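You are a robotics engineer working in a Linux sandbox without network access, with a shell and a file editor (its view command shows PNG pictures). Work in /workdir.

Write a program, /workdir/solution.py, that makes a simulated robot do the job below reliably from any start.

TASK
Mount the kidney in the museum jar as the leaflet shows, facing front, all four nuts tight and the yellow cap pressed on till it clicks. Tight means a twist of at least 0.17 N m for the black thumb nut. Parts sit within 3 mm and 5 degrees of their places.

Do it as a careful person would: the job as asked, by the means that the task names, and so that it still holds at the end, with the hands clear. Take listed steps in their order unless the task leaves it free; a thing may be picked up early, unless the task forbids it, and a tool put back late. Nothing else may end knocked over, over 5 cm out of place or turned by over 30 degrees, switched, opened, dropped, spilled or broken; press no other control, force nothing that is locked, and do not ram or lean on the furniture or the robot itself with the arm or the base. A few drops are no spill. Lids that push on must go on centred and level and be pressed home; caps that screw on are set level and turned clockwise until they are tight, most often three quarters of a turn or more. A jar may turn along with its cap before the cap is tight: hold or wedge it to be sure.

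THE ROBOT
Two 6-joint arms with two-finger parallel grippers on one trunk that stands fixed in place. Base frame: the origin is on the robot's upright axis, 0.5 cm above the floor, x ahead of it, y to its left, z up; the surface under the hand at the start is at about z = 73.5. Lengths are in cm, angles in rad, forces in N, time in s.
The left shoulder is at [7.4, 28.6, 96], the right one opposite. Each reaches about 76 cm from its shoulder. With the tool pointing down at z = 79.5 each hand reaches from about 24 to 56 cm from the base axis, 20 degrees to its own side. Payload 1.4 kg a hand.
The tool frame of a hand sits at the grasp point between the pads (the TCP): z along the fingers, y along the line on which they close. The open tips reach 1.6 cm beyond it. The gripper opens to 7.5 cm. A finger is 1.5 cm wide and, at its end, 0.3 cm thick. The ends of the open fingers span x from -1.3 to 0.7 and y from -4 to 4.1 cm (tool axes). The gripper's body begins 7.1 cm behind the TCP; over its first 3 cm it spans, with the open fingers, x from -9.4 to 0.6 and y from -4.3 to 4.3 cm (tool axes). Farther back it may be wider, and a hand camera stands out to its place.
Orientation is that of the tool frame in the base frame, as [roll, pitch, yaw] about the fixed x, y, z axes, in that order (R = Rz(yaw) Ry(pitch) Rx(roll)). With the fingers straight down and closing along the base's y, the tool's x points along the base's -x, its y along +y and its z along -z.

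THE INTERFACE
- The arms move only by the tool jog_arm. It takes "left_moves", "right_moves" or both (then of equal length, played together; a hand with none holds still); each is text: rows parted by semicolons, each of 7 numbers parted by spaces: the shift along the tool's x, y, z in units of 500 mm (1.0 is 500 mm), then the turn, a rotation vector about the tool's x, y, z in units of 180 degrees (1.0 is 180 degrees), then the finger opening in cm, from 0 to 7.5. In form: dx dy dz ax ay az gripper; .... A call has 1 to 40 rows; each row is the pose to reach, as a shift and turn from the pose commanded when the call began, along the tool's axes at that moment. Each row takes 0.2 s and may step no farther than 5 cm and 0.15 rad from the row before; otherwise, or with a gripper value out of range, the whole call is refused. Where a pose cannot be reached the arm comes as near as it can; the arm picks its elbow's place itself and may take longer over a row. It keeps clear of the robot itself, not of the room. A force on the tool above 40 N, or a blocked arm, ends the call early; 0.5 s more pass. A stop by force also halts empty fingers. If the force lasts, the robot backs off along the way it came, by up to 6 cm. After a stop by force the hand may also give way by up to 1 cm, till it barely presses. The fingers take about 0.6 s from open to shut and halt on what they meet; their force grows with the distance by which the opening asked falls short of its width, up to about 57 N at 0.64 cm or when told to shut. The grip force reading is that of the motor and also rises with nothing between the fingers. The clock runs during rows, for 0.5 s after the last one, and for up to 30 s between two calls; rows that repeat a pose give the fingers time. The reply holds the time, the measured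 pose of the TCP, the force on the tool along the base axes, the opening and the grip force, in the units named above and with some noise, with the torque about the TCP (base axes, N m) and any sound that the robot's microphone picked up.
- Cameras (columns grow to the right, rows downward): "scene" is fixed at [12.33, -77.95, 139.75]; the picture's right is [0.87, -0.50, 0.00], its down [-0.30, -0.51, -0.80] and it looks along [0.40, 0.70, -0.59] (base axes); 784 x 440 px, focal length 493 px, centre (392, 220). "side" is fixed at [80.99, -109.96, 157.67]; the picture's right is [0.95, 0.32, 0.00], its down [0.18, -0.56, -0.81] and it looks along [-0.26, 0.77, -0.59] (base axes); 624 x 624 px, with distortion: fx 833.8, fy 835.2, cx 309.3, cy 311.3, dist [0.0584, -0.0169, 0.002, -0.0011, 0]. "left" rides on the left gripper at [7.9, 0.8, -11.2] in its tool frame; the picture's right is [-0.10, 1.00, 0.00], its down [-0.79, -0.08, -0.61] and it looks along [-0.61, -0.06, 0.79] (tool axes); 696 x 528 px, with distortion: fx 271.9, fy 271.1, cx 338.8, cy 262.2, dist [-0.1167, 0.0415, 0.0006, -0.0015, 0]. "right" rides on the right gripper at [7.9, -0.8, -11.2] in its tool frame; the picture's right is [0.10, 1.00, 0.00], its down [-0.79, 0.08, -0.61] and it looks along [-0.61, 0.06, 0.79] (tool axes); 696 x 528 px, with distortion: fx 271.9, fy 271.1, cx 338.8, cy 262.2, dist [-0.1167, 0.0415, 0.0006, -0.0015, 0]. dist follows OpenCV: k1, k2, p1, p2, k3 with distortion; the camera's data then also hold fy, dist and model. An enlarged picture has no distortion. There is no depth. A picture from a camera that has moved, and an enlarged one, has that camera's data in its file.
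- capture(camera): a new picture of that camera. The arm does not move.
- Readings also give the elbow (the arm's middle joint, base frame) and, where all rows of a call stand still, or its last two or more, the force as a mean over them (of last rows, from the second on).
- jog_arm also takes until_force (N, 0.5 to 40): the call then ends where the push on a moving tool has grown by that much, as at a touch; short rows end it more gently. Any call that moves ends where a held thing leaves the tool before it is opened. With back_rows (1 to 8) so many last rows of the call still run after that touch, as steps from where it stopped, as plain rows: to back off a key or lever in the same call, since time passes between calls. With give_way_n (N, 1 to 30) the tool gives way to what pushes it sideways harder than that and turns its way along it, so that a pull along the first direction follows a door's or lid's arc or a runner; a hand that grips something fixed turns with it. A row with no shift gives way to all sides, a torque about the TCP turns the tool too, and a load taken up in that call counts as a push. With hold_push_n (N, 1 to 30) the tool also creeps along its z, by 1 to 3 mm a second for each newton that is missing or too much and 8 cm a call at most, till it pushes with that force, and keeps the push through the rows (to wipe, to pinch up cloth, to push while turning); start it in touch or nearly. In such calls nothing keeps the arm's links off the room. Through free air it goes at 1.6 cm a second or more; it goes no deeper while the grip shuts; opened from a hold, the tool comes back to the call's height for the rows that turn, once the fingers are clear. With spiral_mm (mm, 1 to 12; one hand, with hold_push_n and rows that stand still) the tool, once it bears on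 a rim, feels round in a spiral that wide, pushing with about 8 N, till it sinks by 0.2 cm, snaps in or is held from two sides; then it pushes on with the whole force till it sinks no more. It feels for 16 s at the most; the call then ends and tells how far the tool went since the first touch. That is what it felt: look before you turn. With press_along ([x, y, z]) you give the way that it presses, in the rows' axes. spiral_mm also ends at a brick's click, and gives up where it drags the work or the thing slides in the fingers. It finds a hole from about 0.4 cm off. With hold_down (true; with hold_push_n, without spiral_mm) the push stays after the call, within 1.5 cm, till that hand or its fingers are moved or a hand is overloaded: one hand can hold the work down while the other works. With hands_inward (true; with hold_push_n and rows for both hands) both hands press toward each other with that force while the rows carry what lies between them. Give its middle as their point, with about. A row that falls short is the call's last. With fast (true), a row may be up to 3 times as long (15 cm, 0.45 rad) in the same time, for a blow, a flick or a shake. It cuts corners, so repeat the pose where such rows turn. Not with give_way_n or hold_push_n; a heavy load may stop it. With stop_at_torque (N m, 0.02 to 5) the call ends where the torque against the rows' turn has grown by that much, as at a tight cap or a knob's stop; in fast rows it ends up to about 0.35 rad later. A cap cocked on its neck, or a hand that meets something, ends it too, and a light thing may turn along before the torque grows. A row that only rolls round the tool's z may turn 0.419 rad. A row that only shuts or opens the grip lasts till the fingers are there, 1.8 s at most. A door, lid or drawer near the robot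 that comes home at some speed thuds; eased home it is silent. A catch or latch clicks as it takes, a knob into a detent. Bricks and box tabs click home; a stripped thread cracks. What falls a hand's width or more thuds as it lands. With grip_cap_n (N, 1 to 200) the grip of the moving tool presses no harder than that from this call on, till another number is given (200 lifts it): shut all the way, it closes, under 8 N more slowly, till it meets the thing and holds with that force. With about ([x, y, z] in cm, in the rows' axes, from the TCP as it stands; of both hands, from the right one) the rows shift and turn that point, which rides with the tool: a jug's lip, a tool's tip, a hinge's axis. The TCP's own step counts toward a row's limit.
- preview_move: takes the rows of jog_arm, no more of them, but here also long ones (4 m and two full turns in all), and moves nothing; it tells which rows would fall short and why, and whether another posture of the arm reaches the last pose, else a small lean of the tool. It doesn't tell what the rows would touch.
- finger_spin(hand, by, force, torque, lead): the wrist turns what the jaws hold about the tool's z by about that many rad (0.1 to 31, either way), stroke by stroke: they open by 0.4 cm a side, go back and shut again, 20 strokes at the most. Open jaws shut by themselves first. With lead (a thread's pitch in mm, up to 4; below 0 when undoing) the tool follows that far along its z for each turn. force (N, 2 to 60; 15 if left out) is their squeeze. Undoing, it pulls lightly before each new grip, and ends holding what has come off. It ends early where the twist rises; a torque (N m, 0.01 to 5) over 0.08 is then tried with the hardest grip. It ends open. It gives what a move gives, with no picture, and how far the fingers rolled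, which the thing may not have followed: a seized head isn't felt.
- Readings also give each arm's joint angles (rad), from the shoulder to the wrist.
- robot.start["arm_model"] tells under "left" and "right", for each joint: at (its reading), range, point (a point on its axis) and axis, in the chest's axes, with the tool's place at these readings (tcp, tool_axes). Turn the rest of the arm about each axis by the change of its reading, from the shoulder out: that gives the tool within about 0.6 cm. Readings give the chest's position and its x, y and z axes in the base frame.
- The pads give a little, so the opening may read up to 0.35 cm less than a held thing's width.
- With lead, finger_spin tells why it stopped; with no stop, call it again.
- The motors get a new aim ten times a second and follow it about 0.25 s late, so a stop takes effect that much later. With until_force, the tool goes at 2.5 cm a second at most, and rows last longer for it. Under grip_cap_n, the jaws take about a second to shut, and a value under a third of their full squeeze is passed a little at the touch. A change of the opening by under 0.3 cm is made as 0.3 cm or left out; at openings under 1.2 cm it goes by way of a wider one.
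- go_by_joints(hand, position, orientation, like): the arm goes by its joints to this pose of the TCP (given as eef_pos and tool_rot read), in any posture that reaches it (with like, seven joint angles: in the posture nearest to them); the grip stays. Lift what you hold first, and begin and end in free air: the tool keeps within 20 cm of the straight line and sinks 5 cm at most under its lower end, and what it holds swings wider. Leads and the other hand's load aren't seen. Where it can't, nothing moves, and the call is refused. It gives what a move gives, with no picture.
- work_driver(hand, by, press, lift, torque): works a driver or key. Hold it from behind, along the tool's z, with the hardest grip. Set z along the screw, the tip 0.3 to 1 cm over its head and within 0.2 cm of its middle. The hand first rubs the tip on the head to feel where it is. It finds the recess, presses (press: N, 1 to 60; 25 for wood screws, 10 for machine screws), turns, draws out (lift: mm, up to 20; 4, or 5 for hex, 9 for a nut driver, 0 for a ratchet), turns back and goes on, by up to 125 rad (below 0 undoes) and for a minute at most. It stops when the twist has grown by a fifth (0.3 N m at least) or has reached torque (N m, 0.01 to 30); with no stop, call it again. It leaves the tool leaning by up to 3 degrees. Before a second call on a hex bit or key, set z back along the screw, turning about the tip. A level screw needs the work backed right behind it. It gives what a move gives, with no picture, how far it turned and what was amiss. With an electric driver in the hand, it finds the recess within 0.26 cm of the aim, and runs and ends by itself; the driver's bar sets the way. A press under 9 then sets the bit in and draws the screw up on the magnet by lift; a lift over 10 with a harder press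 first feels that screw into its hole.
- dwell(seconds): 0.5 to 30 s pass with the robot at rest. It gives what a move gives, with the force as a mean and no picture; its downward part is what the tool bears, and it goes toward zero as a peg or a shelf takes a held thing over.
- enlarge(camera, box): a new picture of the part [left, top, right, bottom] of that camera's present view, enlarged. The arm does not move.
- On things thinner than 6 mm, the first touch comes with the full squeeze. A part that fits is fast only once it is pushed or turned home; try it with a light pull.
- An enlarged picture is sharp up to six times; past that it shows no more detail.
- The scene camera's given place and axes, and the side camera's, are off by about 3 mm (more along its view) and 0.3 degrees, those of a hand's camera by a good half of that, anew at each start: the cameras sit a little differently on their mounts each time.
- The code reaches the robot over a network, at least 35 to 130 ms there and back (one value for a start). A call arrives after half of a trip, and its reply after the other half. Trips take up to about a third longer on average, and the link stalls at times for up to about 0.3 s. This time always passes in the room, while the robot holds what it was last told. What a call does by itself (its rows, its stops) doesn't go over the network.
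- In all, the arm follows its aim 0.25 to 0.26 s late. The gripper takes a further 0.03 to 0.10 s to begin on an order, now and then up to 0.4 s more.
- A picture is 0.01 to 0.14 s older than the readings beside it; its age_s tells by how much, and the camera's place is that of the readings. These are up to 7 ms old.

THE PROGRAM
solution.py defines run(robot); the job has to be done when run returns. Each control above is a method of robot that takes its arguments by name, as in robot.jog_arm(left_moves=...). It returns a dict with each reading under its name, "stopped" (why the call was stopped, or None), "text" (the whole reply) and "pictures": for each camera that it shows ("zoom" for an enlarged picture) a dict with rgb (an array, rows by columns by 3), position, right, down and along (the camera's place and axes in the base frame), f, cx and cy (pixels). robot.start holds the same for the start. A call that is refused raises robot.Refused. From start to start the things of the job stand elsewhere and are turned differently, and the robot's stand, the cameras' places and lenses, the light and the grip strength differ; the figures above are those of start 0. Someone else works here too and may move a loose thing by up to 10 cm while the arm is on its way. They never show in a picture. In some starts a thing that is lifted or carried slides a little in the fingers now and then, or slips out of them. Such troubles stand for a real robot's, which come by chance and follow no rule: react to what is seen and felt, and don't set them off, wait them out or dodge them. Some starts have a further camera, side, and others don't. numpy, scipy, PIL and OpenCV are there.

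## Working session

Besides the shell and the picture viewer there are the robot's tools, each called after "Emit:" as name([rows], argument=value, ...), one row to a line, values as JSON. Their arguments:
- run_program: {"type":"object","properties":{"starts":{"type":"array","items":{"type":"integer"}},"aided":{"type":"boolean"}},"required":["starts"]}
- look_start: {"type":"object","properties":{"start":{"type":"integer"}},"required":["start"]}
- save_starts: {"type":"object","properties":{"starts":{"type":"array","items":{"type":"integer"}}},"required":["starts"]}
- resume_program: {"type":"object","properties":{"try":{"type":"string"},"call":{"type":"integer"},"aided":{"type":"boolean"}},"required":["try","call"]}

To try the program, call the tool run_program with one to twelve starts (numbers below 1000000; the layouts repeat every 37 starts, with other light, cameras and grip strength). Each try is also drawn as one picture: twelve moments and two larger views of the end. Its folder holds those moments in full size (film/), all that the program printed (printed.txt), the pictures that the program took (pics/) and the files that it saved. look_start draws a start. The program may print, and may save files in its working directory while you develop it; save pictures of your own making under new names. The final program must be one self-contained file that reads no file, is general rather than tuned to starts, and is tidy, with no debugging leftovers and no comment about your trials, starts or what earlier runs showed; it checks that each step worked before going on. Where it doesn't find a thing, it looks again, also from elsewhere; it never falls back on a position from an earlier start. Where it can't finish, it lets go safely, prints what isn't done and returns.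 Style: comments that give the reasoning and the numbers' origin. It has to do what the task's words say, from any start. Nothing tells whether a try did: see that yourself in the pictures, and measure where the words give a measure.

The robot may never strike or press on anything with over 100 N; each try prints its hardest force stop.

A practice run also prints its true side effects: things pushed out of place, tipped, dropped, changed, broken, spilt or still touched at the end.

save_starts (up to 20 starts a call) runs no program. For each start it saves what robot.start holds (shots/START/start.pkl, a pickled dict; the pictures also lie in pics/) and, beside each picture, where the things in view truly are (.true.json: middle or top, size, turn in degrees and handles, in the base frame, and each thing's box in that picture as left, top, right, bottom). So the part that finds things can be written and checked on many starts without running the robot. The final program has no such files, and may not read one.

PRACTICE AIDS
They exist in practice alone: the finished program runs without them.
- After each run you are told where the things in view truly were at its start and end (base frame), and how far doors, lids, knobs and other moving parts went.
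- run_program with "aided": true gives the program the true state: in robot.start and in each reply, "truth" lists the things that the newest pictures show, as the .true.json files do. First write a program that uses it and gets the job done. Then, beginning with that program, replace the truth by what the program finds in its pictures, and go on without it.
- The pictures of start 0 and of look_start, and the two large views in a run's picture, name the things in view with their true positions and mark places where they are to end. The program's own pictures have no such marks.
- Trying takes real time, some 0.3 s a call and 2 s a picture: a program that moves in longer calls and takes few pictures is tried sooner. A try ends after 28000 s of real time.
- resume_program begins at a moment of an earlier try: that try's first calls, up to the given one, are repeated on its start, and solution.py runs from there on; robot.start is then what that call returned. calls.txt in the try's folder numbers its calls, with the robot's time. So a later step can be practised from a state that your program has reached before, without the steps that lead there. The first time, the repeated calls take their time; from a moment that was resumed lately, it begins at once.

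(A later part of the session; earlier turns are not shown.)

Emit:
run_program(starts=[38,45,72,64,46,42,60,61,49,47,65,67])

```text
start 38: the program ran to its end; ended at 1651 s after 1119 calls; force stops 0; side effects: none; picture: runs/045_start38/film.png
truly, at the start (base frame, cm): blue backing plate middle [60.4, 19.0, 80.6], turned -66.0 degrees; kidney mount middle [53.9, 16.1, 80.5], turned -66.0 degrees; red fibre gasket middle [38.1, 20.3, 75.8], turned -87.0 degrees; clear jar lid middle [65.1, -30.7, 75.6], turned 169.0 degrees; black thumb nut middle [34.9, -16.2, 74.9], turned 149.0 degrees; black thumb nut middle [40.0, -24.8, 74.9], turned -8.0 degrees; black thumb nut middle [47.5, -26.7, 74.9], turned -2.0 degrees; black thumb nut middle [43.7, -30.6, 74.9], turned -1.0 degrees; yellow filler cap middle [51.1, -34.7, 75.0], turned 16.0 degrees; gasket rest middle [38.1, 20.3, 74.9], turned -87.0 degrees; museum jar middle [53.6, -7.4, 82.5], turned -79.0 degrees; plate holder middle [57.1, 17.5, 75.9], turned -66.0 degrees
truly, at the end (base frame, cm): blue backing plate middle [55.6, -7.0, 82.0], turned -80.0 degrees; kidney mount middle [53.0, -7.3, 82.0], turned -80.0 degrees; red fibre gasket middle [53.7, -7.2, 88.4], turned -80.0 degrees; clear jar lid middle [53.8, -7.3, 90.0], turned -80.0 degrees; black thumb nut middle [48.7, -1.2, 90.1], turned 128.0 degrees; black thumb nut middle [58.6, -13.3, 90.1], turned -36.0 degrees; black thumb nut middle [56.4, 0.1, 90.1], turned -53.0 degrees; black thumb nut middle [50.9, -14.6, 90.1], turned -22.0 degrees; yellow filler cap middle [53.8, -7.3, 90.9], turned 16.0 degrees; gasket rest middle [38.1, 20.3, 74.9], turned -87.0 degrees
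Mishap: I don't see the nut where it should be
The kidney is mounted and the jar is closed.

start 45: the program ran to its end; ended at 2105 s after 1403 calls; force stops 0; side effects: none; picture: runs/045_start45/film.png
truly, at the start (base frame, cm): blue backing plate middle [78.3, 15.1, 79.9], turned -123.0 degrees; kidney mount middle [72.4, 18.9, 79.9], turned -123.0 degrees; red fibre gasket middle [53.7, 22.7, 75.1], turned -71.0 degrees; clear jar lid middle [66.0, -27.1, 74.9], turned 146.0 degrees; black thumb nut middle [47.2, -15.0, 74.2], turned 40.0 degrees; black thumb nut middle [45.0, -22.9, 74.2], turned -2.0 degrees; black thumb nut middle [50.8, -21.3, 74.2], turned -1.0 degrees; black thumb nut middle [46.1, -27.2, 74.2], turned -1.0 degrees; yellow filler cap middle [51.2, -47.4, 74.3], turned -131.0 degrees; gasket rest middle [53.7, 22.7, 74.2], turned -71.0 degrees; museum jar middle [58.9, -3.7, 81.8], turned -88.0 degrees
truly, at the end (base frame, cm): blue backing plate middle [60.8, -3.6, 81.3], turned -88.0 degrees; kidney mount middle [58.3, -3.6, 81.3], turned -88.0 degrees; red fibre gasket middle [58.9, -3.8, 87.7], turned -89.0 degrees; clear jar lid middle [59.0, -3.8, 89.3], turned 92.0 degrees; black thumb nut middle [62.6, 3.2, 89.4], turned -22.0 degrees; black thumb nut middle [63.0, -10.4, 89.4], turned -129.0 degrees; black thumb nut middle [55.2, -10.6, 89.4], turned -23.0 degrees; black thumb nut middle [54.8, 3.0, 89.4], turned -22.0 degrees; yellow filler cap middle [59.0, -3.8, 90.2], turned -123.0 degrees; gasket rest middle [53.7, 22.7, 74.2], turned -71.0 degrees
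Mishap: the blue plate doesn't sit right
Mishap: I don't see the blue plate where it should be
The kidney is mounted and the jar is closed.

start 72: the program ran to its end; ended at 2021 s after 1275 calls; force stops 0; side effects: none; picture: runs/045_start72/film.png
truly, at the start (base frame, cm): blue backing plate middle [70.0, 36.7, 79.7], turned -64.0 degrees; kidney mount middle [63.7, 33.6, 79.7], turned -64.0 degrees; red fibre gasket middle [47.0, 37.7, 74.9], turned -66.0 degrees; clear jar lid middle [64.1, -17.4, 74.7], turned 84.0 degrees; black thumb nut middle [37.7, -3.4, 74.0], turned 20.0 degrees; black thumb nut middle [43.2, -2.0, 74.0], turned -28.0 degrees; black thumb nut middle [42.8, 6.5, 74.0], turned 13.0 degrees; black thumb nut middle [46.7, -13.6, 74.0], turned -24.0 degrees; yellow filler cap middle [44.9, -27.2, 74.1], turned -36.0 degrees; gasket rest middle [47.0, 37.7, 74.0], turned -66.0 degrees; museum jar middle [57.3, 10.4, 81.7], turned -87.0 degrees; molar tooth middle [66.1, -48.6, 76.6], turned -87.0 degrees
truly, at the end (base frame, cm): blue backing plate middle [58.8, 10.2, 81.1], turned -90.0 degrees; kidney mount middle [56.3, 10.0, 81.1], turned -90.0 degrees; red fibre gasket middle [56.9, 10.0, 87.5], turned -90.0 degrees; clear jar lid middle [57.0, 10.0, 89.1], turned 90.0 degrees; black thumb nut middle [53.0, 16.9, 89.2], turned -56.0 degrees; black thumb nut middle [53.0, 3.3, 89.2], turned -90.0 degrees; black thumb nut middle [60.8, 3.3, 89.2], turned -74.0 degrees; black thumb nut middle [60.8, 16.9, 89.2], turned -46.0 degrees; yellow filler cap middle [57.0, 10.0, 90.1], turned -17.0 degrees; gasket rest middle [47.0, 37.7, 74.0], turned -66.0 degrees
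Mishap: I don't see the nut where it should be
Mishap: I don't see the nut where it should be
The kidney is mounted and the jar is closed.

start 64: the program ran to its end; ended at 281 s after 285 calls; force stops 0; side effects: none; picture: runs/045_start64/film.png
truly, at the start (base frame, cm): blue backing plate middle [71.6, 31.9, 80.8], turned -78.0 degrees; kidney mount middle [64.6, 30.5, 80.8], turned -78.0 degrees; red fibre gasket middle [50.5, 27.3, 76.0], turned -75.0 degrees; clear jar lid middle [62.6, -20.6, 75.8], turned 165.0 degrees; black thumb nut middle [41.3, -9.3, 75.1], turned 22.0 degrees; black thumb nut middle [45.9, -12.9, 75.1], turned 15.0 degrees; black thumb nut middle [41.8, 2.9, 75.1], turned -7.0 degrees; black thumb nut middle [52.1, -8.1, 75.1], turned 2.0 degrees; yellow filler cap middle [38.6, -22.4, 75.2], turned 154.0 degrees; molar tooth middle [61.6, -53.8, 77.7], turned -94.0 degrees; gasket rest middle [50.5, 27.3, 75.1], turned -75.0 degrees; incisor tooth middle [61.2, -59.6, 78.0], turned -94.0 degrees; premolar tooth middle [60.9, -65.4, 77.8], turned -94.0 degrees
truly, at the end (base frame, cm): blue backing plate middle [71.6, 31.9, 80.8], turned -78.0 degrees; kidney mount middle [64.6, 30.5, 80.8], turned -78.0 degrees; red fibre gasket middle [50.5, 27.3, 76.0], turned -75.0 degrees; clear jar lid middle [62.6, -20.6, 75.8], turned 165.0 degrees; black thumb nut middle [41.3, -9.3, 75.1], turned 22.0 degrees; black thumb nut middle [45.9, -12.9, 75.1], turned 15.0 degrees; black thumb nut middle [41.8, 2.9, 75.1], turned -7.0 degrees; black thumb nut middle [52.1, -8.1, 75.1], turned 2.0 degrees; yellow filler cap middle [38.6, -22.4, 75.2], turned 154.0 degrees; gasket rest middle [50.5, 27.3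, 75.1], turned -75.0 degrees; molar tooth middle [61.6, -53.8, 77.7], turned -94.0 degrees
Mishap: the fingers shut to 3.57 cm on the jar
Mishap: the fingers shut to 3.57 cm on the jar
Mishap: the fingers shut to 3.58 cm on the jar
Mishap: the fingers shut to 3.58 cm on the jar
Mishap: the fingers shut to 3.58 cm on the jar
Not done: the blue plate in the rear groove; the kidney mount in the front groove; putting the holder back; bringing gasket and lid within reach; the gasket on the jar; the lid on the gasket; nut 1 on and tight; nut 2 on and tight; nut 3 on and tight; nut 4 on and tight; the cap pressed on; clearing the hands

start 46: the program ran to its end; ended at 1993 s after 1256 calls; force stops 0; side effects: none; picture: runs/045_start46/film.png
truly, at the start (base frame, cm): blue backing plate middle [66.2, 25.8, 81.0], turned -106.0 degrees; kidney mount middle [59.4, 27.8, 80.9], turned -106.0 degrees; red fibre gasket middle [45.4, 21.9, 76.2], turned -89.0 degrees; clear jar lid middle [72.2, -23.7, 76.0], turned -25.0 degrees; black thumb nut middle [47.0, -9.6, 75.3], turned -18.0 degrees; black thumb nut middle [45.9, -20.4, 75.3], turned 8.0 degrees; black thumb nut middle [47.8, -4.3, 75.3], turned -2.0 degrees; black thumb nut middle [54.5, -22.4, 75.3], turned 39.0 degrees; yellow filler cap middle [51.4, -36.2, 75.4], turned 114.0 degrees; gasket rest middle [45.4, 21.9, 75.3], turned -89.0 degrees; museum jar middle [59.9, 2.2, 82.9], turned -88.0 degrees; plate holder middle [62.7, 26.8, 76.3], turned -106.0 degrees
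truly, at the end (base frame, cm): blue backing plate middle [61.9, 2.4, 82.4], turned -88.0 degrees; kidney mount middle [59.3, 2.1, 82.4], turned -88.0 degrees; red fibre gasket middle [59.9, 2.3, 88.8], turned -88.0 degrees; clear jar lid middle [60.0, 2.2, 90.4], turned -88.0 degrees; black thumb nut middle [64.0, -4.4, 90.5], turned -138.0 degrees; black thumb nut middle [63.6, 9.2, 90.5], turned 2.0 degrees; black thumb nut middle [55.8, 8.9, 90.5], turned -43.0 degrees; black thumb nut middle [56.2, -4.7, 90.5], turned 27.0 degrees; yellow filler cap middle [60.0, 2.2, 91.3], turned 133.0 degrees; gasket rest middle [45.4, 21.9, 75.3], turned -89.0 degrees
The kidney is mounted and the jar is closed.

start 42: the program ran to its end; ended at 1864 s after 1217 calls; force stops 0; side effects: none; picture: runs/045_start42/film.png
truly, at the start (base frame, cm): blue backing plate middle [52.6, 28.0, 80.0], turned -52.0 degrees; kidney mount middle [47.0, 23.7, 80.0], turned -52.0 degrees; red fibre gasket middle [34.2, 19.4, 75.2], turned -72.0 degrees; clear jar lid middle [78.5, -15.3, 75.0], turned -133.0 degrees; black thumb nut middle [48.7, -4.5, 74.3], turned 68.0 degrees; black thumb nut middle [52.4, -25.2, 74.3], turned 125.0 degrees; black thumb nut middle [65.1, -8.8, 74.3], turned -33.0 degrees; black thumb nut middle [50.7, -19.2, 74.3], turned 12.0 degrees; yellow filler cap middle [57.9, -23.7, 74.4], turned -110.0 degrees; gasket rest middle [34.2, 19.4, 74.3], turned -72.0 degrees; museum jar middle [57.1, 3.4, 82.0], turned -60.0 degrees; plate holder middle [49.7, 25.8, 75.3], turned -52.0 degrees
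truly, at the end (base frame, cm): blue backing plate middle [58.8, 4.3, 81.4], turned -60.0 degrees; kidney mount middle [56.5, 3.1, 81.4], turned -60.0 degrees; red fibre gasket middle [57.1, 3.3, 87.8], turned -60.0 degrees; clear jar lid middle [57.2, 3.3, 89.4], turned -60.0 degrees; black thumb nut middle [57.0, 11.2, 89.5], turned -81.0 degrees; black thumb nut middle [63.8, -0.6, 89.5], turned 95.0 degrees; black thumb nut middle [50.3, 7.3, 89.5], turned -67.0 degrees; black thumb nut middle [57.1, -4.5, 89.5], turned -63.0 degrees; yellow filler cap middle [57.2, 3.3, 90.3], turned -74.0 degrees; gasket rest middle [34.2, 19.4, 74.3], turned -72.0 degrees; plate holder middle [49.7, 25.8, 75.3], turned -52.0 degrees
The kidney is mounted and the jar is closed.

start 60: the program ran to its end; ended at 1948 s after 1245 calls; force stops 0; side effects: none; picture: runs/045_start60/film.png
truly, at the start (base frame, cm): blue backing plate middle [70.4, 12.3, 80.2], turned -79.0 degrees; kidney mount middle [63.4, 10.9, 80.2], turned -79.0 degrees; red fibre gasket middle [41.8, 16.8, 75.4], turned -87.0 degrees; clear jar lid middle [70.5, -9.5, 75.2], turned 175.0 degrees; black thumb nut middle [33.1, -24.6, 74.5], turned -29.0 degrees; black thumb nut middle [39.9, -36.8, 74.5], turned -15.0 degrees; black thumb nut middle [39.4, -18.7, 74.5], turned 3.0 degrees; black thumb nut middle [54.0, -25.0, 74.5], turned -49.0 degrees; yellow filler cap middle [34.5, -45.8, 74.6], turned -17.0 degrees; museum jar middle [53.3, -11.0, 82.2], turned -96.0 degrees; gasket rest middle [41.8, 16.8, 74.5], turned -87.0 degrees
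truly, at the end (base frame, cm): blue backing plate middle [55.2, -11.1, 81.6], turned -96.0 degrees; kidney mount middle [52.6, -11.0, 81.6], turned -96.0 degrees; red fibre gasket middle [53.2, -11.0, 88.0], turned -96.0 degrees; clear jar lid middle [53.4, -11.1, 89.6], turned 84.0 degrees; black thumb nut middle [56.4, -18.2, 89.7], turned -119.0 degrees; black thumb nut middle [48.6, -17.3, 89.7], turned -37.0 degrees; black thumb nut middle [57.9, -4.6, 89.7], turned -20.0 degrees; black thumb nut middle [50.2, -3.8, 89.7], turned 156.0 degrees; yellow filler cap middle [53.4, -11.1, 90.5], turned -46.0 degrees; gasket rest middle [41.8, 16.8, 74.5], turned -87.0 degrees
Mishap: the right arm stopped in row 6 (right hand): the held thing left the tool; the commanded pose is now the measured one
The kidney is mounted and the jar is closed.

start 61: the program ran to its end; ended at 2117 s after 1392 calls; force stops 0; side effects: none; picture: runs/045_start61/film.png
truly, at the start (base frame, cm): blue backing plate middle [70.4, 12.4, 81.3], turned -106.0 degrees; kidney mount middle [63.6, 14.3, 81.3], turned -106.0 degrees; red fibre gasket middle [47.0, 20.7, 76.5], turned -101.0 degrees; clear jar lid middle [65.1, -31.9, 76.3], turned 27.0 degrees; black thumb nut middle [39.7, -17.4, 75.6], turned 1.0 degrees; black thumb nut middle [45.1, -26.7, 75.6], turned 2.0 degrees; black thumb nut middle [45.0, -10.2, 75.6], turned -38.0 degrees; black thumb nut middle [38.4, -22.5, 75.6], turned -4.0 degrees; yellow filler cap middle [44.0, -20.4, 75.7], turned 91.0 degrees; gasket rest middle [47.0, 20.7, 75.6], turned -101.0 degrees
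truly, at the end (base frame, cm): blue backing plate middle [59.0, -6.8, 82.7], turned -81.0 degrees; kidney mount middle [56.4, -7.1, 82.7], turned -81.0 degrees; red fibre gasket middle [57.1, -7.2, 89.1], turned -81.0 degrees; clear jar lid middle [57.2, -7.2, 90.7], turned 99.0 degrees; black thumb nut middle [52.2, -1.0, 90.8], turned -49.0 degrees; black thumb nut middle [54.2, -14.4, 90.8], turned -86.0 degrees; black thumb nut middle [59.9, 0.2, 90.8], turned -103.0 degrees; black thumb nut middle [61.9, -13.3, 90.8], turned -99.0 degrees; yellow filler cap middle [57.2, -7.2, 91.6], turned 114.0 degrees; gasket rest middle [47.0, 20.7, 75.6], turned -101.0 degrees
Mishap: I don't see the lid where it should be
The kidney is mounted and the jar is closed.

start 49: the program ran to its end; ended at 572 s after 455 calls; force stops 0; side effects: none; picture: runs/045_start49/film.png
truly, at the start (base frame, cm): blue backing plate middle [67.2, 10.8, 79.7], turned -82.0 degrees; kidney mount middle [60.2, 9.9, 79.7], turned -82.0 degrees; red fibre gasket middle [41.3, 19.0, 74.9], turned -108.0 degrees; clear jar lid middle [47.4, -32.7, 74.7], turned 79.0 degrees; black thumb nut middle [30.9, -13.2, 74.0], turned -36.0 degrees; black thumb nut middle [34.8, -19.4, 74.0], turned 64.0 degrees; black thumb nut middle [39.6, -18.9, 74.0], turned 159.0 degrees; black thumb nut middle [37.5, -25.9, 74.0], turned -46.0 degrees; yellow filler cap middle [33.0, -38.9, 74.1], turned -37.0 degrees; museum jar middle [50.8, -7.3, 81.6], turned -102.0 degrees; gasket rest middle [41.3, 19.0, 74.0], turned -108.0 degrees
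truly, at the end (base frame, cm): blue backing plate middle [67.2, 10.8, 79.7], turned -82.0 degrees; kidney mount middle [60.2, 9.9, 79.7], turned -82.0 degrees; red fibre gasket middle [40.9, 19.5, 75.8], turned -109.0 degrees; clear jar lid middle [47.4, -32.7, 74.7], turned 79.0 degrees; black thumb nut middle [30.9, -13.2, 74.0], turned -36.0 degrees; black thumb nut middle [34.8, -19.4, 74.0], turned 64.0 degrees; black thumb nut middle [39.6, -18.9, 74.0], turned 159.0 degrees; black thumb nut middle [37.5, -25.9, 74.0], turned -46.0 degrees; yellow filler cap middle [33.0, -38.9, 74.1], turned -37.0 degrees; molar tooth middle [43.6, -66.4, 76.6], turned -102.0 degrees; gasket rest middle [41.3, 19.0, 74.0], turned -108.0 degrees; museum jar middle [41.7, 11.5, 83.0], turned -97.0 degrees; canine tooth middle [50.1, -67.8, 77.1], turned -102.0 degrees; incisor tooth middle [42.4, -72.1, 76.9], turned -102.0 degrees
Mishap: the fingers shut to 0.00 cm on the jar
Mishap: the fingers shut to 0.00 cm on the jar
Mishap: the fingers shut to 0.00 cm on the jar
Mishap: the left arm stopped in row 2 (left hand): the held thing left the tool; the commanded pose is now the measured one
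Mishap: I can't find the gasket or the jar
Not done: the blue plate in the rear groove; the kidney mount in the front groove; putting the holder back; bringing gasket and lid within reach; the gasket on the jar; the lid on the gasket; nut 1 on and tight; nut 2 on and tight; nut 3 on and tight; nut 4 on and tight; the cap pressed on; clearing the hands

start 47: the program ran to its end; ended at 1896 s after 1201 calls; force stops 0; side effects: none; picture: runs/045_start47/film.png
truly, at the start (base frame, cm): blue backing plate middle [70.3, 21.1, 80.1], turned -73.0 degrees; kidney mount middle [63.6, 19.0, 80.1], turned -73.0 degrees; red fibre gasket middle [38.1, 22.7, 75.3], turned -81.0 degrees; clear jar lid middle [54.9, -21.2, 75.1], turned -77.0 degrees; black thumb nut middle [37.0, -16.3, 74.4], turned 81.0 degrees; black thumb nut middle [42.1, -9.0, 74.4], turned 19.0 degrees; black thumb nut middle [36.9, -3.7, 74.4], turned 60.0 degrees; black thumb nut middle [43.8, -15.5, 74.4], turned 7.0 degrees; yellow filler cap middle [38.9, -29.3, 74.5], turned -84.0 degrees; gasket rest middle [38.1, 22.7, 74.4], turned -81.0 degrees; museum jar middle [52.3, 1.3, 82.1], turned -92.0 degrees; plate holder middle [66.9, 20.0, 75.4], turned -73.0 degrees
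truly, at the end (base frame, cm): blue backing plate middle [54.2, 1.2, 81.5], turned -92.0 degrees; kidney mount middle [51.7, 1.3, 81.5], turned -92.0 degrees; red fibre gasket middle [52.4, 1.3, 87.9], turned -92.0 degrees; clear jar lid middle [52.4, 1.1, 89.5], turned -92.0 degrees; black thumb nut middle [48.1, -5.4, 89.6], turned 65.0 degrees; black thumb nut middle [48.7, 8.2, 89.6], turned -9.0 degrees; black thumb nut middle [55.9, -5.7, 89.6], turned 4.0 degrees; black thumb nut middle [56.4, 7.9, 89.6], turned -22.0 degrees; yellow filler cap middle [52.4, 1.1, 90.4], turned -68.0 degrees; gasket rest middle [38.1, 22.7, 74.4], turned -81.0 degrees; molar tooth middle [55.5, -58.2, 77.0], turned -92.0 degrees; incisor tooth middle [55.2, -64.0, 77.3], turned -92.0 degrees
The kidney is mounted and the jar is closed.

start 65: the program ran to its end; ended at 1785 s after 1146 calls; force stops 0; side effects: none; picture: runs/045_start65/film.png
truly, at the start (base frame, cm): blue backing plate middle [72.7, 16.9, 81.0], turned -111.0 degrees; kidney mount middle [66.1, 19.4, 81.0], turned -111.0 degrees; red fibre gasket middle [52.0, 20.8, 76.2], turned -127.0 degrees; clear jar lid middle [56.4, -26.3, 76.0], turned 66.0 degrees; black thumb nut middle [38.4, -12.0, 75.3], turned 18.0 degrees; black thumb nut middle [31.8, -13.3, 75.3], turned -23.0 degrees; black thumb nut middle [34.0, -7.0, 75.3], turned -9.0 degrees; black thumb nut middle [38.7, -18.0, 75.3], turned 2.0 degrees; yellow filler cap middle [38.7, -29.7, 75.4], turned -11.0 degrees; museum jar middle [52.5, -1.5, 82.9], turned -98.0 degrees; gasket rest middle [52.0, 20.8, 75.3], turned -127.0 degrees
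truly, at the end (base frame, cm): blue backing plate middle [54.5, -1.9, 82.4], turned -98.0 degrees; kidney mount middle [51.9, -1.5, 82.4], turned -98.0 degrees; red fibre gasket middle [52.5, -1.5, 88.8], turned -98.0 degrees; clear jar lid middle [52.6, -1.7, 90.4], turned 82.0 degrees; black thumb nut middle [49.6, 5.7, 90.5], turned 19.0 degrees; black thumb nut middle [47.7, -7.7, 90.5], turned -95.0 degrees; black thumb nut middle [55.4, -8.8, 90.5], turned -113.0 degrees; black thumb nut middle [57.4, 4.6, 90.5], turned -5.0 degrees; yellow filler cap middle [52.6, -1.7, 91.3], turned -2.0 degrees; molar tooth middle [49.8, -61.0, 77.9], turned -98.0 degrees; incisor tooth middle [49.0, -66.8, 78.2], turned -98.0 degrees; canine tooth middle [56.3, -62.0, 78.4], turned -98.0 degrees; gasket rest middle [52.0, 20.8, 75.3], turned -127.0 degrees; premolar tooth middle [48.1, -72.5, 78.0], turned -98.0 degrees
The kidney is mounted and the jar is closed.

start 67: the program ran to its end; ended at 260 s after 291 calls; force stops 0; side effects: none; picture: runs/045_start67/film.png
truly, at the start (base frame, cm): blue backing plate middle [65.8, 11.9, 81.4], turned -104.0 degrees; kidney mount middle [59.0, 13.6, 81.4], turned -104.0 degrees; red fibre gasket middle [42.6, 16.4, 76.6], turned -108.0 degrees; clear jar lid middle [57.3, -30.6, 76.4], turned -33.0 degrees; black thumb nut middle [37.1, -18.3, 75.7], turned 17.0 degrees; black thumb nut middle [31.7, -27.8, 75.7], turned -35.0 degrees; black thumb nut middle [42.0, -21.2, 75.7], turned -7.0 degrees; black thumb nut middle [37.1, -31.4, 75.7], turned 107.0 degrees; yellow filler cap middle [29.7, -33.5, 75.8], turned 103.0 degrees; museum jar middle [51.9, -6.8, 83.3], turned -97.0 degrees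; gasket rest middle [42.6, 16.4, 75.7], turned -108.0 degrees; plate holder middle [62.3, 12.7, 76.7], turned -104.0 degrees
truly, at the end (base frame, cm): blue backing plate middle [65.8, 11.9, 81.4], turned -104.0 degrees; kidney mount middle [59.0, 13.6, 81.4], turned -104.0 degrees; red fibre gasket middle [42.6, 16.4, 76.6], turned -108.0 degrees; clear jar lid middle [57.3, -30.6, 76.4], turned -33.0 degrees; black thumb nut middle [37.1, -18.3, 75.7], turned 17.0 degrees; black thumb nut middle [31.7, -27.8, 75.7], turned -35.0 degrees; black thumb nut middle [42.0, -21.2, 75.7], turned -7.0 degrees; black thumb nut middle [37.1, -31.4, 75.7], turned 107.0 degrees; yellow filler cap middle [29.7, -33.5, 75.8], turned 103.0 degrees; molar tooth middle [50.3, -66.3, 78.3], turned -97.0 degrees; gasket rest middle [42.6, 16.4, 75.7], turned -108.0 degrees; incisor tooth middle [49.6, -72.1, 78.6], turned -97.0 degrees
Mishap: the fingers shut to 3.58 cm on the jar
Mishap: the fingers shut to 3.58 cm on the jar
Mishap: the fingers shut to 3.58 cm on the jar
Mishap: the fingers shut to 3.58 cm on the jar
Mishap: the fingers shut to 3.58 cm on the jar
Not done: the blue plate in the rear groove; the kidney mount in the front groove; putting the holder back; bringing gasket and lid within reach; the gasket on the jar; the lid on the gasket; nut 1 on and tight; nut 2 on and tight; nut 3 on and tight; nut 4 on and tight; the cap pressed on; clearing the hands
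```

```bash
cd /workdir && for d in runs/0[34]*; do if [ -f $d/log.txt ] && grep -q "plan jar.*array" $d/log.txt; then echo $d $(grep -A12 "plan jar.*array" $d/log.txt | grep -E "plan jar.*array|slide|TROUBLE" | head -2 | cut -c1-170); fi; done; ./L 045.49 'STEP 2' 'xxx' 230 | head -70
```

```text
runs/030_start14 [44 51s] plan jar -5.682224051256689 2.277168634208698 (array([ 0., 0., 16.]), 'left', '(-6.70 -0.85 14.18 | 180.0 55.0 -90.0)') [62 65s] slide 0.6 0.4 of 2.0 (-0.10 0.05 -0.04 | 0.1 0.4 3.2) 2.99 [-0.06 0.02 -0.67]
runs/038_start24 [48 96s] plan jar -0.33564342955753074 2.337058804898291 (array([ 0., 0., 12.]), 'left', '(-6.70 -0.90 14.09 | 180.0 61.0 -90.0)') [70 118s] slide 0.6 0.5 of 1.5 (-0.26 -0.08 -0.04 | -0.6 0.4 3.8) 2.97 [-0.22 -0.02 -0.58]
runs/038_start28 [44 78s] plan jar 1.1913311064069028 2.3630886301031526 (array([0., 0., 8.]), 'left', '(-6.70 -0.79 14.27 | 180.0 49.0 -90.0)') [69 100s] slide 0.6 0.4 of 1.0 (-0.21 -0.02 -0.04 | -0.0 0.5 3.1) 2.98 [-0.06 -0.05 -0.52]
runs/039_start15 [44 51s] plan jar -7.80695664537329 2.2407538903631017 (array([ 0., 0., 20.]), 'left', '(-6.70 -0.87 14.14 | 180.0 58.0 -90.0)') [64 67s] slide 0.6 0.4 of 2.4 (-0.29 0.15 -0.01 | 0.2 0.5 3.3) 2.99 [-0.19 -0.01 -0.55]
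runs/040_start28 [44 86s] plan jar 1.1441969471344848 2.3598038432044977 (array([0., 0., 8.]), 'left', '(-6.70 -0.79 14.27 | 180.0 49.0 -90.0)') [65 104s] slide 0.6 0.4 of 1.0 (-0.15 -0.08 -0.09 | -0.1 0.3 3.4) 2.98 [-0.16 -0.03 -0.47]
runs/041_start12 [46 116s] plan jar 0.5526884245505449 2.332885171880836 (array([ 0., 0., 12.]), 'left', '(-6.70 -0.82 14.23 | 180.0 52.0 -90.0)') [67 135s] slide 0.6 0.4 of 1.5 (-0.16 0.03 0.02 | 0.2 0.4 3.3) 2.99 [-0.18 -0.02 -0.51]
runs/041_start18 [39 98s] plan jar -0.6896834473512099 2.293286069209289 (array([ 0., 0., 12.]), 'left', '(-6.70 -0.82 14.23 | 180.0 52.0 -90.0)') [58 117s] slide 0.6 0.4 of 1.5 (-0.26 0.12 -0.04 | 0.1 0.7 3.4) 2.98 [-0.12 0.05 -0.66]
runs/042_start27 [43 116s] plan jar -4.576351122114538 2.2616216022137507 (array([ 0., 0., 16.]), 'left', '(-6.70 -0.82 14.23 | 180.0 52.0 -90.0)') [65 134s] slide 0.6 0.4 of 2.0 (-0.17 0.14 0.00 | 0.4 0.5 3.1) 2.98 [-0.11 -0.04 -0.53]
runs/042_start30 [45 122s] plan jar 0.1156899184627002 2.3378425486151886 (array([ 0., 0., 12.]), 'left', '(-6.70 -0.82 14.23 | 180.0 52.0 -90.0)') [65 139s] slide 0.6 0.4 of 1.5 (-0.27 -0.06 -0.12 | -0.2 0.7 3.3) 2.99 [-0.02 0.08 -0.6 ]
runs/042_start31 [44 108s] plan jar -0.49944370717246045 2.2248538344553235 (array([ 0., 0., 20.]), 'left', '(-6.70 -0.87 14.14 | 180.0 58.0 -90.0)') [69 131s] slide 0.6 0.4 of 2.4 (-0.20 0.07 -0.04 | 0.2 0.4 3.7) 2.98 [-0.01 0.11 -0.57]
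runs/043_start51 [43 71s] plan jar -5.571623536159038 2.238247230980313 (array([ 0., 0., 20.]), 'left', '(-6.70 -0.85 14.18 | 180.0 55.0 -90.0)') [65 91s] slide 0.6 0.4 of 2.4 (-0.25 0.07 -0.10 | 0.1 0.6 3.6) 2.99 [-0.1 0.11 -0.61]
runs/043_start70 [43 68s] plan jar -2.044094701389911 0.9711502799422078 (array([ 0., 0., 12.]), 'left', '(-6.70 -0.90 14.09 | 180.0 61.0 -90.0)') [70 92s] slide 0.6 0.4 of 1.5 (-0.31 -0.24 -0.13 | -1.0 0.8 3.5) 3.0 [-0.33 -0.02 -0.67]
runs/045_start49 [47 209s] plan jar 0.5700066754286954 2.338881261949647 (array([ 0., 0., 12.]), 'left', '(-6.70 -0.82 14.23 | 180.0 52.0 -90.0)') [76 284s] TROUBLE the fingers shut to 0.00 cm on the jar
runs/045_start61 [44 148s] plan jar -0.3550866349654031 2.3364779668608464 (array([ 0., 0., 12.]), 'left', '(-6.70 -0.90 14.09 | 180.0 61.0 -90.0)') [68 187s] slide 0.6 0.4 of 1.5 (-0.09 0.00 0.02 | -0.3 0.1 3.4) 2.98 [-0.1 -0.08 -0.54]
runs/045_start64 [41 172s] plan jar -4.485376261281445 2.2641052816100142 (array([ 0., 0., 16.]), 'left', '(-6.70 -0.82 14.23 | 180.0 52.0 -90.0)') [56 199s] TROUBLE the fingers shut to 3.57 cm on the jar
runs/045_start67 [45 188s] plan jar -0.3233821264583647 2.3337319148208917 (array([ 0., 0., 12.]), 'left', '(-6.70 -0.82 14.23 | 180.0 52.0 -90.0)') [63 217s] TROUBLE the fingers shut to 3.58 cm on the jar
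[47 207s] ===== STEP 2 the blue plate in the rear groove clock 63.5 MB 220
[47 209s] plan jar 0.5700066754286954 2.338881261949647 (array([ 0., 0., 12.]), 'left', '(-6.70 -0.82 14.23 | 180.0 52.0 -90.0)')
[52 221s] o011 3.2s l:-0.03 jar (50.40 -7.86 -0.00 | -0.0 0.0 -102.7) d0.00
[56 240s] o012 14.1s l:-0.03 r:0.62 s:0.75 jar (50.42 -7.84 0.00 | -0.0 0.0 -102.7) d0.03
[59 251s] o013 3.5s l:-0.03 jar (50.42 -7.84 0.00 | -0.0 0.0 -102.7) d0.00
[62 258s] o014 1.9s l:0.03 jar (50.42 -7.84 0.00 | -0.0 0.0 -102.7) d0.00
[70 272s] o015 1.1s l:-0.04 jar (50.42 -7.84 0.00 | -0.0 0.0 -102.7) d0.00
[76 284s] TROUBLE the fingers shut to 0.00 cm on the jar
[86 302s] o016 2.5s l:0.01 r:0.97 s:0.98 gasket (41.08 18.49 1.40 | 0.0 0.0 -108.5) d0.02
[90 322s] o017 12.2s l:-0.03/-0.01/0.02 r:0.82/0.78/0.60 s:0.84/0.87/0.80 holder (63.38 9.77 -0.00 | 0.0 -0.0 -82.6) d0.04; blue p (0.00 3.58 0.78 | -0.1 0.0 -0.2) d0.01; kidney (-0.02 -2.41 0.78 | 1.5 0.0 -0.1) d0.01
[94 336s] o018 4.0s l:-0.07 r:0.75 s:0.77 jar (50.34 -7.83 0.00 | -0.0 0.0 -102.8) d0.05
[98 346s] o019 3.1s l:0.00 r:0.96 s:0.70 lid (46.76 -33.20 -0.00 | 0.0 0.0 -101.3) d0.03
[100 349s] o020 0.1s s:0.97 cap (32.38 -39.34 0.00 | 0.0 -0.0 180.0) d0.01
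[104 357s] o021 1.8s l:0.01 r:0.82 s:0.91 nut (36.94 -26.30 -0.00 | 0.0 0.0 180.0) d0.02
[108 363s] o022 0.5s l:0.65 r:0.85 s:0.91 nut (30.49 -13.67 0.00 | -0.0 -0.0 -180.0) d0.12
[112 369s] o023 1.6s l:0.02 r:0.82 s:0.93 nut (34.41 -19.91 0.00 | -0.0 0.0 180.0) d0.01
[116 376s] o024 1.5s l:-0.02 r:0.87 s:0.92 nut (39.18 -19.40 0.00 | -0.0 0.0 -180.0) d0.02
[116 376s] plan jar 0.5273036635478555 2.339514111573915 (array([ 0. , 0. , 12.08]), 'left', '(-6.70 -0.85 14.18 | 180.0 55.0 -90.0)')
[129 398s] o025 1.0s l:0.01 jar (50.41 -7.86 0.00 | -0.0 0.0 -102.8) d0.00
[133 419s] o026 14.6s l:0.01 r:0.60 s:0.77 jar (50.39 -7.89 0.00 | -0.0 0.0 -102.8) d0.03
[136 428s] o027 0.9s l:-0.04 jar (50.39 -7.89 0.00 | -0.0 0.0 -102.8) d0.00
[143 441s] o028 2.1s l:-0.02 jar (50.39 -7.89 0.00 | -0.0 0.0 -102.8) d0.00
[150 453s] o029 0.8s l:0.01 jar (50.39 -7.89 0.00 | -0.0 0.0 -102.8) d0.00
[155 462s] TROUBLE the fingers shut to 0.00 cm on the jar
[166 484s] o030 2.6s l:0.00 r:0.97 s:0.98 gasket (41.06 18.47 1.40 | 0.0 0.0 -108.6) d0.00
[170 500s] o031 9.2s l:-0.04/-0.01/0.07 r:0.82/0.78/0.60 s:0.84/0.87/0.81 holder (63.39 9.71 -0.00 | 0.0 -0.0 -82.6) d0.01; blue p (0.00 3.58 0.78 | -0.1 0.0 -0.2) d0.00; kidney (-0.01 -2.41 0.78 | 1.5 0.0 -0.1) d0.00
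[174 511s] o032 3.0s l:-0.00 r:0.75 s:0.77 jar (50.41 -7.86 0.00 | -0.0 0.0 -102.8) d0.02
[178 519s] o033 2.5s l:-0.04 r:0.96 s:0.69 lid (46.81 -33.24 -0.00 | 0.0 0.0 -101.3) d0.05
[181 526s] o034 1.6s l:-0.00 s:0.96 cap (32.45 -39.38 0.00 | 0.0 -0.0 180.0) d0.01
[185 532s] o035 1.7s l:0.02 r:0.82 s:0.91 nut (36.97 -26.36 -0.00 | 0.0 0.0 180.0) d0.02
[189 537s] o036 0.4s l:0.74 r:0.85 s:0.91 nut (30.50 -13.69 0.00 | -0.0 -0.0 -180.0) d0.08
[193 544s] o037 2.3s l:0.06 r:0.82 s:0.93 nut (34.42 -19.93 -0.00 | -0.0 0.0 180.0) d0.01
[197 551s] o038 1.6s l:0.01 r:0.87 s:0.92 nut (39.22 -19.43 0.00 | -0.0 0.0 -180.0) d0.01
[197 552s] plan jar 0.5262399704598044 2.3390830159767177 (array([ 0. , 0. , 12.07]), 'left', '(-6.70 -0.85 14.18 | 180.0 55.0 -90.0)')
[210 572s] o039 1.4s l:-0.05 jar (50.44 -7.89 0.00 | -0.0 0.0 -102.8) d0.00
[214 583s] o040 4.8s l:-0.04 r:0.61 s:0.75 jar (50.43 -7.91 0.00 | -0.0 0.0 -102.8) d0.02
[217 595s] o041 0.8s l:-0.01 jar (50.43 -7.91 0.00 | -0.0 0.0 -102.8) d0.00
[225 610s] o042 2.3s l:-0.04 jar (50.43 -7.91 0.00 | -0.0 0.0 -102.8) d0.00
[232 623s] o043 1.0s l:-0.03 jar (50.43 -7.91 0.00 | -0.0 0.0 -102.8) d0.00
[238 632s] TROUBLE the fingers shut to 0.00 cm on the jar
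[248 652s] o044 3.1s l:-0.01 r:0.97 s:0.98 gasket (41.09 18.43 1.40 | 0.0 0.0 -108.6) d0.00
[252 665s] o045 6.9s l:-0.02/-0.01/0.05 r:0.81/0.79/0.60 s:0.84/0.87/0.79 holder (63.43 9.68 -0.00 | 0.0 -0.0 -82.6) d0.01; blue p (0.00 3.58 0.78 | -0.1 0.0 -0.2) d0.00; kidney (-0.01 -2.41 0.78 | 1.5 0.0 -0.1) d0.00
[256 681s] o046 8.0s l:0.02 r:0.75 s:0.77 jar (50.44 -7.87 0.00 | -0.0 0.0 -102.7) d0.03
[260 691s] o047 2.5s l:-0.03 r:0.96 s:0.69 lid (46.90 -33.25 0.00 | 0.0 0.0 -101.3) d0.01
[262 694s] o048 0.1s s:0.96 cap (32.54 -39.41 0.00 | 0.0 -0.0 180.0) d0.01
[266 700s] o049 1.8s l:-0.11 r:0.82 s:0.91 nut (37.06 -26.37 -0.00 | 0.0 0.0 180.0) d0.01
[270 706s] o050 0.6s l:0.81 r:0.84 s:0.92 nut (30.58 -13.71 0.00 | -0.0 -0.0 -180.0) d0.09
[274 713s] o051 2.6s l:0.04 r:0.82 s:0.93 nut (34.51 -19.95 0.00 | -0.0 0.0 180.0) d0.00
[278 721s] o052 2.3s l:0.04 r:0.87 s:0.92 nut (39.30 -19.44 0.00 | -0.0 0.0 -180.0) d0.01
[278 722s] plan jar 0.5974586908282082 2.3380249361856182 (array([ 0. , 0. , 11.94]), 'left', '(-6.70 -0.87 14.14 | 180.0 58.0 -90.0)')
[283 734s] < jog_arm stopped in row 2 (left hand): the held thing left the tool; the commanded pose is now the measured one ['stopped in row 2 (left hand): the held thing left the tool; the commanded pose is now the measured one']
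[283 734s] TROUBLE the left arm stopped in row 2 (left hand): the held thing left the tool; the commanded pose is now the measured one
[295 766s] o053 4.7s l:-0.00 r:-0.00 s:-0.05 gasket (41.16 18.42 1.40 | 0.0 0.0 -108.5) d0.00
[299 779s] o054 4.7s l:-0.01/-0.03/0.02 r:0.89/0.82/0.66 s:0.84/0.87/0.79 holder (63.48 9.69 -0.00 | 0.0 -0.0 -82.6) d0.01; blue p (0.00 3.58 0.78 | -0.1 0.0 -0.2) d0.00; kidney (-0.01 -2.41 0.78 | 1.5 0.0 -0.1) d0.00
[303 797s] o055 11.8s l:-0.01 r:-0.03 s:-0.01 jar (50.50 -7.88 0.00 | -0.0 0.0 -102.6) d0.00
[307 808s] o056 2.6s l:-0.02 r:0.96 s:0.80 lid (46.96 -33.27 0.00 | 0.0 0.0 -101.2) d0.02
[310 814s] o057 2.3s l:0.00 s:0.95 cap (32.60 -39.43 0.00 | 0.0 -0.0 180.0) d0.01
[314 822s] o058 3.1s l:0.07 r:0.83 s:0.91 nut (37.11 -26.40 -0.00 | 0.0 0.0 180.0) d0.01
[318 828s] o059 0.5s l:0.86 r:0.83 s:0.90 nut (30.66 -13.80 0.00 | -0.0 -0.0 -180.0) d0.14
[322 833s] o060 1.5s l:0.04 r:0.81 s:0.91 nut (34.60 -20.03 0.00 | -0.0 0.0 180.0) d0.00
[326 841s] o061 2.3s l:-0.02 r:0.86 s:0.92 nut (39.39 -19.52 0.00 | -0.0 0.0 -180.0) d0.01
[330 849s] guess 2.4s gasket s(40 18) l(35 24) r(42 21) l(40 25) l(34 28) l(42 35) r(35 24)
[334 860s] o062 5.6s l:-0.02 r:-0.00 s:-0.01 gasket (42.34 34.41 1.40 | 0.0 0.0 -130.0) d0.00
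[338 873s] o063 6.6s l:-0.01 r:-0.01 s:0.00 gasket (38.56 34.56 1.40 | 0.0 0.0 -45.0) d0.00
[342 886s] o064 6.3s l:-0.01 r:-0.03 s:-0.01 gasket (43.67 29.33 1.40 | 0.0 0.0 -45.0) d0.00
[346 901s] o065 6.9s l:0.01 r:-0.02 s:-0.00 gasket (30.22 20.47 1.40 | 0.0 0.0 -25.0) d0.00
[350 914s] o066 5.8s l:-0.03 r:-0.01 s:-0.01 gasket (52.00 10.33 1.40 | 0.0 0.0 -180.0) d0.00
[350 916s] guess 2.7s jar s(26 27) l(37 17) r(42 11) r(39 9) r(40 9) s(42 12) s(25 -36)
[354 934s] o067 8.1s l:0.02 r:-0.02 s:-0.03 jar (25.67 26.67 0.00 | 0.0 0.0 -180.0) d0.00
[356 940s] o068 0.9s s:0.02 jar (25.00 -35.67 0.00 | 0.0 0.0 -90.0) d0.00
```

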